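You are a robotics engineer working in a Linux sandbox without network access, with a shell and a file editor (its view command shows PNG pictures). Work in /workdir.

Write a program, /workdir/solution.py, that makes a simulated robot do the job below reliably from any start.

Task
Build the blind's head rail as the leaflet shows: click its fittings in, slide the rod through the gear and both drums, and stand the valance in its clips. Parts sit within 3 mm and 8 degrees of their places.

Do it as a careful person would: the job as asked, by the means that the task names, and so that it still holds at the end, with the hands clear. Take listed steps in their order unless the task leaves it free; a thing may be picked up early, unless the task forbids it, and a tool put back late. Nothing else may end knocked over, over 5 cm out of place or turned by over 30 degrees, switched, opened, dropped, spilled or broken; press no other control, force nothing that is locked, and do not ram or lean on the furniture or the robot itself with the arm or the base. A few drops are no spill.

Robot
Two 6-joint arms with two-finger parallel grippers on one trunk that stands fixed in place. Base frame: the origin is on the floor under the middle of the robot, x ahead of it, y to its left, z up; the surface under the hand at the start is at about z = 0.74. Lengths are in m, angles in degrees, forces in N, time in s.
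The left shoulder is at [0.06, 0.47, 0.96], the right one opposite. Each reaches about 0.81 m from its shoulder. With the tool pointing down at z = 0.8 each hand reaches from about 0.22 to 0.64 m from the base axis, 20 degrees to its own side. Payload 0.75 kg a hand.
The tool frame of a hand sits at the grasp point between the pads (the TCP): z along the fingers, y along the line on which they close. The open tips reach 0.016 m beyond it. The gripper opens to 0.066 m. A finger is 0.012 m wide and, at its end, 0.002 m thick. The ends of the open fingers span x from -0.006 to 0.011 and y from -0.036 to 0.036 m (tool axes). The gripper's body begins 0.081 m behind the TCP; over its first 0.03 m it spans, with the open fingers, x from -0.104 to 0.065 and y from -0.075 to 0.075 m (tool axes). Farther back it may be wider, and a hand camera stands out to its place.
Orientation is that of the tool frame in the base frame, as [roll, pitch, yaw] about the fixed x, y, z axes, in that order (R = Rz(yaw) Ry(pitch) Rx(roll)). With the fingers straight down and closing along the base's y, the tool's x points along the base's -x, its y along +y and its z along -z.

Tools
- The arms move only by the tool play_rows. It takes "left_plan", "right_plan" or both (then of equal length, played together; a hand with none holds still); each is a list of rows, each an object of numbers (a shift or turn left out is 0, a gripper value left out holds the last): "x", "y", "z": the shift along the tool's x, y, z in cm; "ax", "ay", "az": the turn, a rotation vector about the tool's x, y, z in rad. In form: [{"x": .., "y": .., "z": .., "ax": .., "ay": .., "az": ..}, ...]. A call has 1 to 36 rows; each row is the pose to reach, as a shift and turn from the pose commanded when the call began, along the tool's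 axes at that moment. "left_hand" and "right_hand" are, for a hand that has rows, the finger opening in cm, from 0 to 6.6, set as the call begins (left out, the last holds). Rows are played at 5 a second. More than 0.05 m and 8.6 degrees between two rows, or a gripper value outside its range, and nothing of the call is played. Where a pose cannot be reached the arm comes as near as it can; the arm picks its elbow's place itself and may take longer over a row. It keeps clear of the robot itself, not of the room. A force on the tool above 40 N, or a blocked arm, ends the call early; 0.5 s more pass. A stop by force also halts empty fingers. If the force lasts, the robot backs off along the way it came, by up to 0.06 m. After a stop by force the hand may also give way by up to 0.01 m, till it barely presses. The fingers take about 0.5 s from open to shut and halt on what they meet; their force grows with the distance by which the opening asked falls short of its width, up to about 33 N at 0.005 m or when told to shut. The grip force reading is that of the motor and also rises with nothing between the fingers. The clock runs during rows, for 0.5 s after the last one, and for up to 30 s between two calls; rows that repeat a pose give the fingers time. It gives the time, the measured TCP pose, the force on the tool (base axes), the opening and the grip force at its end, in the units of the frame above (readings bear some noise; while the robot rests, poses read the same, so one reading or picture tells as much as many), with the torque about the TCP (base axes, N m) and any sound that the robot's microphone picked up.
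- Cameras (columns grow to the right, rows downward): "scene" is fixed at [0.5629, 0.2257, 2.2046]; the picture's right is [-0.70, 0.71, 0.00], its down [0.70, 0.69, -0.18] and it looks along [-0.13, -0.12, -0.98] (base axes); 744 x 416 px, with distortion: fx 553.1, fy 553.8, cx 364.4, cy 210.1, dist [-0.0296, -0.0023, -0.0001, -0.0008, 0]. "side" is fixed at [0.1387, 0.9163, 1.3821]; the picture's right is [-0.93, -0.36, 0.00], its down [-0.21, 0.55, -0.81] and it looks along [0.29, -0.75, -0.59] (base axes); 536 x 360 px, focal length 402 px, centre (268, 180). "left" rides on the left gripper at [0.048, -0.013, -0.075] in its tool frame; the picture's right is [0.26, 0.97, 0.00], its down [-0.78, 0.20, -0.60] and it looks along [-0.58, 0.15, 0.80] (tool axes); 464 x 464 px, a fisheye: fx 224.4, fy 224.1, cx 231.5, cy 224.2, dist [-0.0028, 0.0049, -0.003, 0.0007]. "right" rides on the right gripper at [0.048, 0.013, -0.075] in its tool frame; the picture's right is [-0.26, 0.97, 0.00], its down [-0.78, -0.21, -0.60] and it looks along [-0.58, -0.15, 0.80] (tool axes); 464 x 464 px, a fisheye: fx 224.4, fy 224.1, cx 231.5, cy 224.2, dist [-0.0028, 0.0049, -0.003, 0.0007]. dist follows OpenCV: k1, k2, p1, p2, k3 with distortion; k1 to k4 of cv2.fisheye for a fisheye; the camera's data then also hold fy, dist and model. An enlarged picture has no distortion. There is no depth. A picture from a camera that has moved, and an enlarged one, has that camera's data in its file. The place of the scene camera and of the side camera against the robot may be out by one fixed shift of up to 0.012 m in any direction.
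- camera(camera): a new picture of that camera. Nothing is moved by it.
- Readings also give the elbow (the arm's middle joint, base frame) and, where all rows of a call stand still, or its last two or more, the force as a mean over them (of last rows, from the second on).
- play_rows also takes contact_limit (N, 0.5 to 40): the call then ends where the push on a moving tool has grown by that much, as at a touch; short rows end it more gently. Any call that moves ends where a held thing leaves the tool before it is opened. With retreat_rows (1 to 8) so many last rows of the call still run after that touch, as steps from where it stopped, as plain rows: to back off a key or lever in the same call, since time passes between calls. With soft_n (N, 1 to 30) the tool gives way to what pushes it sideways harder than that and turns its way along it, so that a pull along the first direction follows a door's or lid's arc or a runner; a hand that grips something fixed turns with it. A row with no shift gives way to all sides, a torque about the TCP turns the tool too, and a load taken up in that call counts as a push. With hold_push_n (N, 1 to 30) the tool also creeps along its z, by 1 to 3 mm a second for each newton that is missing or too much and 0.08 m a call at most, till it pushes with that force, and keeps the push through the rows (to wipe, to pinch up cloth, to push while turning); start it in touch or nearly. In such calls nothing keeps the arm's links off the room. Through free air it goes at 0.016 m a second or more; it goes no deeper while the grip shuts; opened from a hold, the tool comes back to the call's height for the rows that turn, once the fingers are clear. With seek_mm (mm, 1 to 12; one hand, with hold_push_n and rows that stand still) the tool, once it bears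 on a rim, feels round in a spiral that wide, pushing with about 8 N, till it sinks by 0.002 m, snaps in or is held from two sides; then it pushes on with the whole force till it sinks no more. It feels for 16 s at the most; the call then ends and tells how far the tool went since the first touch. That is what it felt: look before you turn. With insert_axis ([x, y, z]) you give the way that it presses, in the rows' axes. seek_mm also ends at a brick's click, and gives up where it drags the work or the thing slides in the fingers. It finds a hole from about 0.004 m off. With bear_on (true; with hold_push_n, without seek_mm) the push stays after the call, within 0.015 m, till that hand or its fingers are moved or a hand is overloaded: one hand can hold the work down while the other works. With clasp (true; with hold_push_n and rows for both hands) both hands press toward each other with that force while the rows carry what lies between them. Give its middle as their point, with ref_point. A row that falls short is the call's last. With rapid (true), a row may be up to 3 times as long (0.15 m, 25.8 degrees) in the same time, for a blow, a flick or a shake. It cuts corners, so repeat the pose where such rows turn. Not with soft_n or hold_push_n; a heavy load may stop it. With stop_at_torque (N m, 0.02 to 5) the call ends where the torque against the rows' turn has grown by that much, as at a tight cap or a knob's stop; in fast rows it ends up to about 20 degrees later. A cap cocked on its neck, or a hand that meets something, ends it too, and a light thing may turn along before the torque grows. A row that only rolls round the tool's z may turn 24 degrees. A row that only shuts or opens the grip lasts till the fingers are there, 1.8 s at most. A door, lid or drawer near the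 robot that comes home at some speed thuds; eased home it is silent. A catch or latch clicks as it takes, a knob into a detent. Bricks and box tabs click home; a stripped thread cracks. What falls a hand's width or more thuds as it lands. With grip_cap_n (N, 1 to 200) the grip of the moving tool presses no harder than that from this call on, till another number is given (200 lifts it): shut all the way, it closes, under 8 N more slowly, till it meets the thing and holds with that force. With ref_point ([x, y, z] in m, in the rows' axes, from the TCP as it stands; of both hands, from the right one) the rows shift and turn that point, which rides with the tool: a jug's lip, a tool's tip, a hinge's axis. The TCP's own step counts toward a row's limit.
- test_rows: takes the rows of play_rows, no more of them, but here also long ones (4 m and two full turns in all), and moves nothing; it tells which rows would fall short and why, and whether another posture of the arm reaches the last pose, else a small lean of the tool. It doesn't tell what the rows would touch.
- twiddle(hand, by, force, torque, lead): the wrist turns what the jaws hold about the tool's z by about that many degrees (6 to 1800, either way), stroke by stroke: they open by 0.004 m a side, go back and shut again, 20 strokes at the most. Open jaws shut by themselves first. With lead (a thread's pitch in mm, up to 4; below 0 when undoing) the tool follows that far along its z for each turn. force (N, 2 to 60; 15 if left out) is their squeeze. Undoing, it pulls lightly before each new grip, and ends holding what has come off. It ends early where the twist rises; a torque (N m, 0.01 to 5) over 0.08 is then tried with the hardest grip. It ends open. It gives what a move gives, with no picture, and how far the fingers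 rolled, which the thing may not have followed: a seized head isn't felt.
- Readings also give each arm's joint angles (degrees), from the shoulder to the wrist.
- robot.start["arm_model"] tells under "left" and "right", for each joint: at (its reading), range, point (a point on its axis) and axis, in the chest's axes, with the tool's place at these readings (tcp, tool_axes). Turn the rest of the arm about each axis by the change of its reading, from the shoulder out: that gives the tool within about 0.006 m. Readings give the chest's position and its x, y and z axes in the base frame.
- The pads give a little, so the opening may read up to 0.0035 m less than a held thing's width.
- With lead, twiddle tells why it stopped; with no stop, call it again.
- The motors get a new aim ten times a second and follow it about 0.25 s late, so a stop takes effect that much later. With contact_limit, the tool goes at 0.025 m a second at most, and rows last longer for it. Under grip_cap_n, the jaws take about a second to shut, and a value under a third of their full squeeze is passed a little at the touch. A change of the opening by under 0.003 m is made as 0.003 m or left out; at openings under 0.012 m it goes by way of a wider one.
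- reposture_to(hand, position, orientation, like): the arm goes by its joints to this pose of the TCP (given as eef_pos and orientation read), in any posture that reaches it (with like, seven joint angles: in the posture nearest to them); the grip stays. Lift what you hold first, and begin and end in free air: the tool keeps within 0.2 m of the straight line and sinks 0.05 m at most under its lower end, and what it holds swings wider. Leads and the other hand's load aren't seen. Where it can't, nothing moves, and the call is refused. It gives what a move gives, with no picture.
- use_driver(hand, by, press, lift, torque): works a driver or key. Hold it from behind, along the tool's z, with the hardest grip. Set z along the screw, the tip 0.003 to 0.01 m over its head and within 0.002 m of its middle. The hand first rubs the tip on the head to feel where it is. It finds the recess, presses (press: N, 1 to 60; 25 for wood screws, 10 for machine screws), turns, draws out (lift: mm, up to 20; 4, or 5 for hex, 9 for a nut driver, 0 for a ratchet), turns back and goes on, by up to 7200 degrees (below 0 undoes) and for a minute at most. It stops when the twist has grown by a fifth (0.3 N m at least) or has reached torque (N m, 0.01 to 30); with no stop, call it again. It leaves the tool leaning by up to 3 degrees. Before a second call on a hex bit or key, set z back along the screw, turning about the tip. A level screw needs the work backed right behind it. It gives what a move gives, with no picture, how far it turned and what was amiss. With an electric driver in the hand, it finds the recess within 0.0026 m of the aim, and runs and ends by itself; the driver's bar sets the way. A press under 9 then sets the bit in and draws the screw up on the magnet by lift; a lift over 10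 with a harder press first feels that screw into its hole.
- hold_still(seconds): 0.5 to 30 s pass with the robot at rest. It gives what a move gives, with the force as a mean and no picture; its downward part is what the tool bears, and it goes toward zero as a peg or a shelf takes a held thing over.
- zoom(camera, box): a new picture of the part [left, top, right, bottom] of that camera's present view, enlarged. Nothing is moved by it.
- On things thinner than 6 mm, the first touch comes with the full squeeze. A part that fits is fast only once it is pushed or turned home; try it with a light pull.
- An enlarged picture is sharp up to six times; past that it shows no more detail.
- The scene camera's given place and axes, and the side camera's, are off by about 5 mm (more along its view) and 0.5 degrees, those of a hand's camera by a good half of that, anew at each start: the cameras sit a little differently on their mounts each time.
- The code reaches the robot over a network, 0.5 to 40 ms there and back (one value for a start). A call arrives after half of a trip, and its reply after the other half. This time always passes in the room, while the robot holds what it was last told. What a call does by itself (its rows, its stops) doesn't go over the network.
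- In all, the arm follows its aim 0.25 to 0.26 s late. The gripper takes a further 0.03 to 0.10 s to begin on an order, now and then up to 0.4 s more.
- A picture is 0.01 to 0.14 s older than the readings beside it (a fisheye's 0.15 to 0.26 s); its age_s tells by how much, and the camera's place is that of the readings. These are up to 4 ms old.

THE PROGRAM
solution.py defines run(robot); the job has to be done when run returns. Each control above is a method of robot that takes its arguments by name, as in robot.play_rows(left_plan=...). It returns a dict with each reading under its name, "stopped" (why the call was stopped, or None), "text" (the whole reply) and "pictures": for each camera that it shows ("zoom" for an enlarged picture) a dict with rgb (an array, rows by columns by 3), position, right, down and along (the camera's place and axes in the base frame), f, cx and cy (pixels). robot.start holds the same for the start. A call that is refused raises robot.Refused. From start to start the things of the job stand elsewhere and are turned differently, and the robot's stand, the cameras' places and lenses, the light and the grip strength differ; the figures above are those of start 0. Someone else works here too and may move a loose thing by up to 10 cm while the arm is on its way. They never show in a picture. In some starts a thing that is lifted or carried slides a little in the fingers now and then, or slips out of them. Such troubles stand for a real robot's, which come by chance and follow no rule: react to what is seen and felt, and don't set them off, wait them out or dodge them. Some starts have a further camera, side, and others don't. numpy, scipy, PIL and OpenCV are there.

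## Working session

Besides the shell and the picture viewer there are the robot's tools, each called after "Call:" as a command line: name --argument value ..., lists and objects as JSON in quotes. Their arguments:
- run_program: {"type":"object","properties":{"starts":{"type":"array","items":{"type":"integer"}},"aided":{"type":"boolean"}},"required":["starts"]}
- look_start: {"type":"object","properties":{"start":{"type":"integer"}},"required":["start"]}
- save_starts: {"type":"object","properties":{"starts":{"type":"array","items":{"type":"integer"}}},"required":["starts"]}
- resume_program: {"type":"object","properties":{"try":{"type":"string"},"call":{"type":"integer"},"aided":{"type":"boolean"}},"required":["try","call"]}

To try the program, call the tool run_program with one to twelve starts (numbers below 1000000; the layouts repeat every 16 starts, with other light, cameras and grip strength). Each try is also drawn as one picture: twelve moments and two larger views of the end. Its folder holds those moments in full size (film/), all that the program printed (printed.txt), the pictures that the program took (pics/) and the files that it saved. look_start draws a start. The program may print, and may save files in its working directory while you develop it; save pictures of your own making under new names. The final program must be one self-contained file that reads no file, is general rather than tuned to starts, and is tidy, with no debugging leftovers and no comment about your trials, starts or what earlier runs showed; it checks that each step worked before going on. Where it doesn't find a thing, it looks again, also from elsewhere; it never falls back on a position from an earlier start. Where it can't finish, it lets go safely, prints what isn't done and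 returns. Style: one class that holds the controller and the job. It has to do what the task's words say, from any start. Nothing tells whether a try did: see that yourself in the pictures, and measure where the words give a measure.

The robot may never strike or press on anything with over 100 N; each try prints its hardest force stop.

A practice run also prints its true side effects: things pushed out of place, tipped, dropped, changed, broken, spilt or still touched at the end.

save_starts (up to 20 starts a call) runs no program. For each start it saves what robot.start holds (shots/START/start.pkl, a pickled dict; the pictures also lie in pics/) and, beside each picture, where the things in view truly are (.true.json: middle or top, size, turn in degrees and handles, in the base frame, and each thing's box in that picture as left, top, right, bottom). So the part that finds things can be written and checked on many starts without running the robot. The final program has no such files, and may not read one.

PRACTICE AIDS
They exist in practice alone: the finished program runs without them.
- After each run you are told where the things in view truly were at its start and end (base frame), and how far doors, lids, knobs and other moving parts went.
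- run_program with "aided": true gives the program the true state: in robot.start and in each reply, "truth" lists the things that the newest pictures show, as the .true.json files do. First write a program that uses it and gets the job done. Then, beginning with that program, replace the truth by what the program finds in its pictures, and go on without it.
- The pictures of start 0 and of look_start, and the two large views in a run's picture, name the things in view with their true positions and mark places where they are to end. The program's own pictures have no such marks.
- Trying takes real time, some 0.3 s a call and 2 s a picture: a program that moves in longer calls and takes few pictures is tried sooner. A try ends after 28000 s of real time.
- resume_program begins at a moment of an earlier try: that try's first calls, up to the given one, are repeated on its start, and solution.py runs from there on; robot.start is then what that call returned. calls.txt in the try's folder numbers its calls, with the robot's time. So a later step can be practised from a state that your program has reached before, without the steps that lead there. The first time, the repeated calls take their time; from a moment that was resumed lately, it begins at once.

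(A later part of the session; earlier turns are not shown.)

```bash
cd /workdir; awk '/CHECKPOINT prep/{p=1} /CHECKPOINT s12/{p=0} p' runs/031_start76/log.txt | cut -c1-170 | grep -v "  offset\|bear" | head -90; echo; grep -B7 -A8 "TROUBLE" runs/031_start83/log.txt | cut -c1-170
```

```text
 137.8 c51 CHECKPOINT prep rail [459.3 153.3 740.1]
 137.8 c51 PICK clip left w9 o25 tw0 legs2 cost3.5 [469.2 423.2 747.9] z [  0.   0. -10.]
 146.0 c53   look13 clip68[0.9 1.2 1.4] rail56[1.7 1.  1.2] crad71 gear70
 153.3 c58   sink 4 [-1.3  0.9 11.9] -> [-0.  -0.7 -0.8  0.3  0.1 -0.1] 0.54
 154.6 c59   fingers 0.0 -> 8.6
 157.5 c61   look14 clip72[ 0.6 -0.6 -0.1]
 157.5 c61   in hand [-0.2  0.1 -1.1 -0.2  0.6  0.6]
 157.5 c61 PUT clip [546.9 459.9 747.9]
 162.4 c63   look15 clip65[ 0.  -0.1 -0.1] crad3[-0.4  0.1 -0.2] vala92 rest60
 166.7 c65   sink 1 [-1.  -1.1 11.6] -> [ 0.6 -2.1  1.5 -0.3 -0.2 -0.2] 0.69
 168.0 c66   fingers 24.6 -> 24.6
 170.7 c67 PICK clip left w9 o25 tw0 legs1 cost1.7 [540.  480.  747.9] z [ 1.4 -7.8 -6.1]
 174.1 c69   look16 clip23[0.1 0.  0.3] rail60[ 0.3 -0.1  0.6] crad3 rest56
 174.1 c69 TROUBLE the valance clip is not where it was
 177.0 c71 INSPECT clip [540.  480.1 740. ]
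 182.7 c73   look17 rest69[-1.6 -0.4 -0.7] crad4[-1.6 -0.4 -0.5] vala94
 182.7 c75   NOTE clip [540.3 479.9 747.9] -> [541.3 477.3 747.9] up [ 1.  0. -0.] f0.70 c0.64 m5.0
 182.7 c76   look18 clip76[ 1.1  0.1 -0.6] crad3[ 0.9  0.2 -0.7] crad70 rail35
 182.7 c76   -> True
 182.7 c76 PICK clip left w9 o25 tw0 legs1 cost2.1 [542.  477.6 747.9] z [ 1.  -6.  -7.9]
 192.1 c78   look19 clip65[-1.3 -0.1  0.1] rail72[-0.2 -1.   0.8] vala78 crad0
 200.0 c83   sink 4 [  4.2 -13.9  31.3] -> [  8.1 -17.7  28.   -1.7  -1.8  -1.7] 0.69
 203.0 c85   fingers 0.0 -> 4.9
 204.3 c86   fingers 25.4 -> 24.4
 204.3 c86 TROUBLE the fingers missed the valance clip
 208.3 c88 INSPECT clip [541.2 478.2 740. ]
 213.5 c90   look20 rest71[ 0.5  0.3 -0.3] crad5[ 0.3  0.2 -0.2] vala94
 213.5 c92   NOTE clip [541.2 478.2 747.9] -> [556.4 464.  747.9] up [1. 0. 0.] f0.68 c0.64 m4.8
 213.5 c93   look21 clip77[0.1 0.2 0. ] rail71[-0.4  0.   0.2] rest75 vala95
 213.5 c93   -> True
 213.5 c93 PICK clip left w9 o25 tw0 legs1 cost3.2 [556.6 464.2 747.9] z [-2.6 -2.8 -9.2]
 221.7 c95   look22 clip77[-0.8  0.5  0.4] crad1[-0.9  0.3  0.5] vala96 rest48
 225.8 c97   sink 1 [-0.2 -0.  17.7] -> [ 0.2 -0.9  2.7  0.2 -0.1 -0.2] 0.84
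 228.4 c99   fingers 0.0 -> 8.6
 231.3 c101   look23 clip84[-0.3  0.6  1. ]
 231.3 c101   in hand [-0.4  0.2  1.7 -1.4  0.8  0.3]
 231.3 c101 PUT clip [553.9 496.1 747.9]
 241.8 c104   look24 clip78[-0.  0. -0.] vala83[ 0.7 -0.7  0.9] crad1 rail62
 246.1 c106   sink 1 [-1.4  0.5  8.1] -> [ 1.8 -0.7  1.6 -0.3 -0.6 -0.1] 0.77
 247.2 c107   fingers 18.6 -> 18.5
 249.9 c108 PICK clip left w9 o15 tw0 legs1 cost1.8 [540.  480.  747.9] z [ 6.1  5.1 -6.1]
 259.9 c111   look25 clip68[ 1.  -1.   0.2] crad2[-0.4  0.3  0.1] crad54 vala87
 263.9 c113   sink 1 [-1.1  0.4 15.9] -> [-0.9 -0.4 -0.6 -0.4  0.3 -0.2] 0.71
 265.2 c114   fingers 0.0 -> 8.6
 268.1 c116   look26 clip62[0.4 0.5 1. ]
 268.1 c116   in hand [-0.7  0.   0.4 -0.5 -0.5  0.3]
 268.1 c116 INSERT clip on rail release25 z [-0.2  6.2 -7.9]
 275.2 c118   look27 rail57[ 0.7 -0.5 -0.7] clip69[-0.   0.1 -0. ] boar48 crad5 vala91
 277.5 c120   look28 clip72[ 0. -0. -0.] rail65[-0.2  0.4  0.2] boar62 rest59 drum64
 279.6 c121   sink 1 [-0.2 -0.2  8.8] -> [ 0.6 -0.4  0.9 -0.  -0.3  0. ] 0.62
 281.1 c123   look29 clip76[ 0.  0. -0.] rail65[0.2 0.2 0. ] boar70
 287.3 c127   sink 4 [-0.3 -0.4 19.3] -> [ 0.9 -0.8  2.5  0.4 -0.3  0. ] 0.81
 289.2 c128   SOUND heard: snap
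 291.5 c130   fingers 24.6 -> 24.4
 293.6 c132   look30 rail64[ 0.3 -0.5 -0. ] clip68[ 0.2 -0.8  0.1] boar62 rest56 drum61
 293.6 c132   seated True [-138.6  -29.     1.8] [-0.1  0.3  1.1]
 293.6 c132 CHECKPOINT s11 rail [459.4 153.5 740.1]
 293.6 c132 PICK clip left w9 o25 tw0 legs2 cost5.1 [379.6  75.5 748.3] z [  0.3   0.1 -10. ]
 301.2 c134   look31 clip70[-0.6  0.  -0.5] rail58[-0.5  0.5  0.2] boar63 lock57
 305.3 c136   sink 1 [-1.3  0.5 16.3] -> [ 0.3 -0.3  0.1  0.1 -0.2 -0. ] 0.8
 306.6 c137   fingers 0.0 -> 8.6
 309.5 c139   look32 clip67[-0.3 -0.6 -0.2]
 309.5 c139   in hand [-0.2  0.1 -0.3  0.3 -1.3  0.9]
 309.5 c139 PUT clip [546.9 459.9 747.9]
 320.4 c142   look33 clip63[ 0.   0.  -0.1] crad3[ 1.   1.  -0.2] gear55
 324.5 c144   sink 1 [-1.  -0.   7.3] -> [ 0.9  0.3  1.9  0.2 -0.3  0. ] 0.72
 325.8 c145   fingers 24.6 -> 24.4
 328.5 c146 PICK clip left w9 o25 tw0 legs1 cost2.7 [540.  480.  747.9] z [ 1.4 -7.8 -6.1]
 338.4 c149   look34 clip67[0.8 1.1 0.3] rail59[-0.3  0.   0.8] crad2 rest58
 343.7 c152   sink 2 [ 3.  -0.5 23.2] -> [ 9.5 -0.5 20.8 -0.8 -2.9 -0.5] 0.84
 346.5 c154   fingers 0.0 -> 0.0
 348.2 c155   fingers 25.4 -> 24.6
 348.2 c155 TROUBLE the fingers missed the valance clip
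 352.1 c157 INSPECT clip [541.  481.1 740. ]
 357.6 c159   look35 rest69[ 0.2 -0.5 -0.2] crad5[-0.2 -0.6 -0.3] vala93
 357.6 c161   NOTE clip [541.2 481.1 747.9] -> [541.1 480.8 747.9] up [ 1.  0. -0.] f0.70 c0.64 m5.0
 357.6 c162   look36 clip78[-0.1  0.1  0.5] crad4[-0.4  0.3  0.6] crad72 rail58
 357.6 c162   -> True
 357.6 c162 PICK clip left w9 o25 tw0 legs2 cost4.0 [541.4 480.6 747.9] z [ 1.1 -6.  -7.9]
 366.1 c164   look37 clip67[-0.3 -0.4 -0.2] rail73[-0.1 -0.9  0.5] vala81 crad0
 370.2 c166   sink 1 [ 0.1 -0.5 18.2] -> [-1.  -0.8 -0.9 -0.3  0.1 -0.3] 0.82
 372.8 c168   fingers 0.0 -> 8.5
 375.7 c170   look38 clip80[-0.4  0.4  0.3]
 375.7 c170   in hand [ 0.1  0.1 -1.4 -0.2 -0.3  0.2]
 375.7 c170 INSERT clip on boar release24 z [-0.  -7.9 -6.1]
 384.6 c173   look39 boar73[-0.7  1.5  0.2] clip67[-0. -0. -0.] rail71 lock57 rest41
 386.8 c175   look40 clip68[0. 0. 0.] boar73[ 0.5 -0.1  0.2] rail71 lock59 clip48
 391.4 c178   sink 3 [-1.   1.2  8.2] -> [-0.3  0.6 -2.  -0.   0.   0.1] 0.53
 392.9 c180   look41 clip70[ 0. -0.  0.] boar63[ 0.5 -0.9  0.5] rail56 lock59 cove28
 398.8 c184   sink 4 [ 1.1  0.7 14.1] -> [-0.3  0.4  0.2 -0.3  0.2 -0.1] 0.62

 257.9 c109   seated True [  0.3 -29.    1.7] [-0.   0.3  1.4]
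 257.9 c109 CHECKPOINT s12 rail [422.1  60.8 740.1]
 257.9 c109 PICK clip left w13 o23 tw0 legs2 cost4.8 [244.5  57.  751.1] z [  0.5  -0.4 -10. ]
 279.7 c114   look26 clip64[ 0.7 -0.6  2. ] boar77[-0.2 -0.2  0.8] lock50
 283.6 c116   sink 1 [ 0.8  0.3 17.7] -> [-0.2  0.9 -0.2  0.4  0.4 -0. ] 0.67
 285.0 c117   fingers 0.0 -> 0.0
 286.3 c118   fingers 23.1 -> 23.1
 286.3 c118 TROUBLE the fingers missed the valance clip
 290.4 c120 INSPECT clip [245.2  56.8 740. ]
 293.9 c122   look27 rail40[-0.6  0.3 -0.8] boar70[-0.4  0.5 -0.6] lock51
 293.9 c124   -> False
 293.9 c124 SURVEY
 305.0 c135   NOTE clip [245.2  56.8 751.8] -> [199.2   6.3 747.9] up [1. 0. 0.] f0.66 c0.56 m4.6
 305.0 c135   lost []
 305.0 c135 INSPECT clip [199.2   6.3 747.9]
 323.6 c138   look28 boar59[-0.7  0.4 -0.3] rail34[-0.6  0.7 -0.2] cove68
```

```bash
cd /workdir && ls && wc -l src/*.py && cat src/r_job.py
```

```text
alt1.py
bak
board.pkl
cal.py
cal2.py
cases.pkl
dbg.py
det.pkl
dev.py
e1.py
e2.py
e3.py
e4.py
e5.py
e6.py
e7.py
e8.py
ed.py
f1.py
f10.py
f11.py
f12.py
f13.py
f14.py
f15.py
f16.py
f17.py
f18.py
f2.py
f3.py
f4.py
f5.py
f6.py
f7.py
f8.py
f9.py
finger.pkl
g1.py
g2.py
g3.py
h1.py
h10.py
h11.py
h12.py
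h13.py
h14.py
h2.py
h3.py
h4.py
h5.py
h6.py
h7.py
h8.py
h9.py
i1.py
k1.py
k2.py
k3.py
k4.py
k5.py
kin.pkl
lib0.py
mk.py
models.py
mont.py
old_chain.py
ovm.py
pics
plot.py
q.py
railviews.pkl
rawlib.py
rect.py
rest.pkl
runs
shots
solution.py
src
start0
stitch.py
t.py
t1.py
t2.py
t3.py
t4.py
t5.py
t6.py
truth.py
v
x1.py
x10.py
x11.py
x2.py
x3.py
x4.py
x5.py
x6.py
x7.py
x8.py
x9.py
   212 src/a_geom.py
   220 src/b_fit.py
    84 src/c_arm.py
   257 src/d_shapes.py
   186 src/e_find.py
   160 src/m_class.py
   175 src/n_know.py
   176 src/o_see.py
   193 src/p_plan.py
   128 src/q_moves.py
   271 src/r_job.py
    64 src/y_run.py
  2126 total

    # ------------------------------------------------------------ lowering parts into the rail

    def seats(self, step):
        """The poses in the room that count as this step's seat."""
        yaws = (0,) if step.kind in (CLIP, VALANCE) else (0, 180)
        return [self.place(self.rail) @ shift(z=DRUM_DROP * (step.kind is DRUM)) @ step.seat @ turn(Z, yaw) @ turn(X, roll)
                for yaw in yaws for roll in (range(-15, 16, 5) if step.kind.rolls else [0])]

    def offset(self, thing, base, seat):
        """How far the thing's middle is from this seat on the base, in mm along the base's axes."""
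        centre = thing.kind.body.centre
        return (apply(self.relative(thing, base), centre) - apply(seat, centre)) / MM

    def click_home(self, arm, thing, base, seat):
        """Presses the held thing down ever harder till it clicks.

        An end plate looks alike either way up but clicks only one way, so one that is down in silence is upside down.
        """
        clicks = self.clicks
        for force in (22, 30, 36):
            self.bear_down(arm, force, self.middle_of(thing))
            self.ease(arm)
            if self.clicks > clicks:
                return
        if thing.kind is PLATE and self.offset(thing, base, seat)[2] < 1.5:
            thing.frame, arm.way_back.frame = (frame @ PLATE.twins[1] for frame in (thing.frame, arm.way_back.frame))
            self.loosen(base, (2, 2, 0, 0, 0, 0.5))
            raise RuntimeError('it does not click this way up')

    def insert(self, thing, leg, base, gates, clicks=False):
        """Lowers the held thing onto the base gate by gate. Where it catches, it is lifted, measured anew and tried again."""
        arm, seat, before = leg.arm, inverse(self.place(base)) @ leg.frame, self.clicks

        def goal(along, aside, height):
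            return self.place(base) @ shift(along, aside * np.sign(seat[1, 1]), height) @ seat @ inverse(thing.frame)

        def passes(height, aside, feel, last):
            self.glide(arm, goal(feel[0], feel[1] + aside, height + 5), 8 * MM, thing.frame[:3, 3])
            self.check_hold(arm)
            self.look(arm, [thing, base], None if thing.kind.long else self.middle_of(thing) - 0.015 * Z)
            self.sink(arm, goal(feel[0], feel[1] + aside, -1 if last else height - 6), 3 * MM, thing.frame[:3, 3])
            reached = self.offset(thing, base, seat)[2]
            if not (last and clicks):
                return reached < (3 if last else height - 2.5)
            if reached < 6 and self.clicks == before:
                self.click_home(arm, thing, base, seat)
            return reached < 6 and self.clicks > before

        self.go_to(arm, goal(0, gates[0][1], 0))
        if not self.look(arm, [base, thing])[0]:
            raise RuntimeError(f'the {base.kind.name} is not where it was')
        for gate in gates:
            for feel in FEELERS:
                if passes(*gate, 1.2 * np.array(feel), gate is gates[-1]):
                    break
                self.loosen(base, (1, 1, 0, 0, 0, 0.2))
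                self.loosen(thing, (1, 0.1, 1, 0.5, 0.1 / thing.kind.body.radius, 0.5), TIP[:3, 3])
            else:
                raise RuntimeError(f'the {thing.kind.name} does not go in')
        self.let_go(arm, leg.release)
        self.loosen(base, (0.5, 0.5, 0, 0, 0, 0.15))
        seat = shift(z=-DRUM_DROP * (thing.kind is DRUM)) @ seat
        self.restate(thing, base, seat, (1, 0.5, 0.5, 1, 0.3, 0.2) if thing.kind.long else (1, 1, 1.5, 2, 2, 2))
        self.rise(arm)
        return self.look(arm, [base, thing], None if thing.kind.long else self.middle_of(thing))[1]

    def bring(self, thing, leg, goals):
        """Takes the thing leg by leg until it is held for the last one, and gives that leg."""
        for _ in range(7):
            self.pick(thing, leg)
            leg = self.next_leg(thing, goals())
            if leg is None:
                break
            if leg.final:
                return leg
            if leg.hangs:
                self.insert(thing, leg, self.thing_of(BOARD), FIN_GATES)
            else:
                self.put_down(thing, leg)
            leg = self.next_leg(thing, goals())
            if leg is None:
                break
        raise RuntimeError(f'no way was found to bring the {thing.kind.name} on')

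    def make_room(self, thing, goals):
        """Puts the loose things that stand in this one's way aside, until there is a way."""
        blockers, sweep = self.in_the_way(thing, goals)
        for other in blockers:
            places = self.places_aside(other, sweep)
            leg = self.next_leg(other, places) if places else None
            if leg:
                self.put_down(other, self.bring(other, leg, lambda: places))
                if self.next_leg(thing, goals):
                    return

    def choose(self, step):
        """The loose thing that is easiest to bring to this step's seat, and the first leg of its way."""
        loose = [thing for thing in self.things if thing.kind is step.kind and thing.step is None]
        for remedy in (lambda thing: thing.lost and self.search(thing), self.search,
                       lambda thing: self.make_room(thing, self.seats(step))):
            for thing in loose:
                remedy(thing)
            ways = [(thing, self.next_leg(thing, self.seats(step))) for thing in loose if not thing.lost]
            if any(leg for _, leg in ways):
                return min((way for way in ways if way[1]), key=lambda way: way[1].cost)
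        raise RuntimeError(f'no way was found to bring {step.name} to its place')

    def fit_part(self, step):
        """Brings a part to its seat. A click tells that it is home; of those that don't click, a last look does."""
        thing, leg = self.choose(step)
        if thing.kind is VALANCE and thing.parent is not self.rail:
            self.watch_end(thing)
        shown = self.insert(thing, self.bring(thing, leg, lambda: self.seats(step)), self.rail, step.gates, step.clicks)
        if thing.kind is VALANCE:
            thing.lost = not self.watch_end(thing)
        elif not (step.clicks or shown):
            thing.lost = not self.look(self.hover_over(self.middle_of(thing)), [self.rail, thing], self.middle_of(thing))[1]
        if not step.clicks and (thing.lost or np.linalg.norm(self.offset(thing, self.rail, step.seat)) > 2.2):
            raise RuntimeError(f'{step.name} is not in its place')
        thing.step = step

    # ------------------------------------------------------------ the rod

    def rod_tip(self, rod):
        """How far along the rail the rod's front end is, in mm."""
        return apply(self.relative(rod, self.rail), ROD_TIP * MM * X)[0] / MM

    def easiest(self, arm, ways, but=()):
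        """The index of the easiest of these ways for the shut hand; a way is a list of poses that it goes through."""
        costs, obstacles = self.posture_cost(arm, ways).sum(1), self.obstacles(but)
        for k in np.argsort(costs):
            if np.isfinite(costs[k]) and min(hand_room(shift(z=4) @ tool, 0, obstacles) for tool in ways[k]) > 2 * MM:
                return k
        raise RuntimeError(f'the {arm.name} hand finds no room at the rail')

    def hold_rail(self, arm):
        """Holds the light rail down on the table with shut fingers, so that the rod doesn't drag it along."""
        if not arm.bearing:
            press = RAIL_PRESSES[self.easiest(arm, self.place(self.rail) @ RAIL_PRESSES[:, None])]
            self.go_to(arm, self.place(self.rail) @ press, alone=False)
            self.locate_rail(arm)
            self.glide(arm, shift(z=15) @ self.place(self.rail) @ press, opening=0)
            self.sink(arm, shift(z=-1) @ self.place(self.rail) @ press, 4 * MM)
            self.bear_down(arm, 15, apply(self.place(arm), TIP[:3, 3]))

    def locate_rail(self, arm):
        """Measures the rail anew, with the parts in it, which show best how far it has slid lengthwise."""
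        self.loosen(self.rail, (1.5, 4, 0, 0, 0, 0.3))
        if not self.look(arm, [self.rail], more=5)[0]:
            self.rail.lost = True
            raise RuntimeError('the head rail is not where it was')

    def slide(self, arm, tip, feel=(0, 0), step=6 * MM):
        """Moves the held rod along the holes' axis until its front end is this far along the rail. Gives how far it got."""
        rod = arm.held
        roll = rotvec(self.relative(rod, self.rail)[:3, :3])[0] / DEG
        self.glide(arm, self.place(self.rail) @ shift(tip - ROD_TIP, feel[0], ROD_AXIS + feel[1]) @ turn(X, roll) @ inverse(rod.frame),
                   step, apply(rod.frame, ROD_TIP * MM * X))
        return self.rod_tip(rod)

    def watch_rod(self, arm):
        """Measures the held rod against the rail. The fingers hide its front end, so the other hand looks too."""
        rod = arm.held
        self.loosen(self.rail, (0.5, 1.5, 0, 0, 0, 0.15))
        self.loosen(rod, (0.3, 0.1, 0.3, 0.1, 0.3, 0.2), TIP[:3, 3])
        self.look(arm, [rod, self.rail])
        self.look(self.other(arm), [rod, self.rail], apply(self.place(rod), (0.15, 0, 0)))

    @staticmethod
    def creep(advance, hole, until):
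        """Feels the rod into a drum and on, in short steps: a hard push on a rod that sticks would unlatch the fittings."""
        reached = advance(hole - 4, (0, 0))
        for feel in 1.7 * np.array(FEELERS * 3):
            if reached < hole + 3:
                advance(hole - 10, feel)
                reached = hole - 1
            while True:
                before, reached = reached, advance(min(reached + 10, until), feel)
                if reached > until - 7:
                    return
                if reached < before + 4.5:
                    break
        raise RuntimeError('the tilt rod sticks at a drum')

    def thread(self, arm):
        """Slides the held rod through the gear under the other hand's eye, then through the left drum with the rail held."""
        rod, (gear, drum, _) = arm.held, HOLES
        for feel in 2 * np.array(FEELERS):
            self.slide(arm, gear - 10)
            self.watch_rod(arm)
            for tip in (gear - 4, gear + 12):
                self.slide(arm, tip, feel, 3 * MM)
            self.watch_rod(arm)
            if self.rod_tip(rod) > gear + 6:
                break
        else:
            raise RuntimeError('the tilt rod catches at the gear')
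        self.slide(arm, drum - 15)
        self.watch_rod(arm)
        self.hold_rail(self.other(arm))
        self.creep(lambda tip, feel: self.slide(arm, tip, feel, 4 * MM), drum,
                   gear - 20 + ROD_TIP - (inverse(rod.frame) @ TIP)[0, 3] / MM)

    def start_rod(self, rod):
        """Takes the rod and slides it in from the left till the fingers are at the gear. If that fails, it is drawn out again."""
        if rod.lost:
            self.search(rod)
        lined_up = self.place(self.rail) @ shift(HOLES[0] - 15 - ROD_TIP, 0, ROD_AXIS)
        leg = self.plan(rod, [lined_up @ turn(X, roll) for roll in range(-45, 46, 15)])
        if leg is None:
            raise RuntimeError('no way was found to bring the tilt rod to the gear')
        self.pick(rod, leg)
        arm, other = leg.arm, self.other(leg.arm)
        self.go_to(arm, leg.frame @ inverse(rod.frame))
        self.go_to(other, self.viewpoint(other, apply(self.place(self.rail), (-0.2, 0, 0))), alone=False)
        self.locate_rail(other)
        self.check_hold(arm)
        self.look(other, [rod, self.rail])
        try:
            self.slide(arm, HOLES[0] - 15)
            self.thread(arm)
        finally:
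            tip = self.rod_tip(rod)
            if tip > HOLES[1] + 60:
                self.ease(arm)
                self.let_go(arm, 0.02)
                self.restate(rod, self.rail, shift(tip - ROD_TIP, 0, ROD_AXIS), (2, 1, 1, 0, 1, 1))
            else:
                self.slide(arm, HOLES[0] - 15)

    def push_rod(self, rod, home):
        """Pushes the rod's rear end with shut fingers till its front end, beyond the right drum, stops at the cord lock.

        The soft arm falls behind its aim where the rod stops, and runs on to its aim if it has slipped past the rod.
        """
        arm, start = self.arms[0], self.rod_tip(rod) - 20

        def behind(tip, aside=0.0, up=0.0):
            return self.place(self.rail) @ shift(tip - 2 * ROD_TIP, aside, ROD_AXIS + up)

        def push(tip, feel=(0, 0)):
            self.glide(arm, behind(tip, *feel) @ way, 4 * MM)
            return (inverse(behind(0)) @ self.place(arm) @ inverse(way))[0, 3] / MM

        way = ROD_PUSHES[self.easiest(arm, np.array([behind(start), behind(home)]) @ ROD_PUSHES[:, None], [rod])]
        self.hold_rail(self.other(arm))
        self.go_to(arm, behind(start) @ way, alone=False)
        self.look(arm, [rod, self.rail])
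        aside = apply(self.relative(rod, self.rail), -ROD_TIP * MM * X)[1] / MM
        self.glide(arm, behind(start, aside, 20) @ way, opening=0)
        self.sink(arm, behind(start, aside) @ way, 5 * MM)
        push(start + 22, (aside, 0))
        self.creep(push, HOLES[2], HOLES[2] + 35)
        push(home - 20)
        self.look(arm, [self.rail, self.thing_of(GEAR)], more=0)
        reached = push(home + 5)
        push(reached - 10)
        self.rise(arm)
        if not home - 3 < reached < home + 2.5:
            raise RuntimeError('the tilt rod does not go all the way in')

    def fit_rod(self, step):
        rod = self.thing_of(ROD)
        if rod.parent is not self.rail:
            self.start_rod(rod)
        self.push_rod(rod, step.seat[0, 3] / MM + ROD_TIP)
        self.restate(rod, self.rail, step.seat, (1, 0.5, 0.5, 0, 0.2, 0.2))
        self.rise(self.arms[1])
        self.locate_rail(self.arms[0])
        rod.step = step
```

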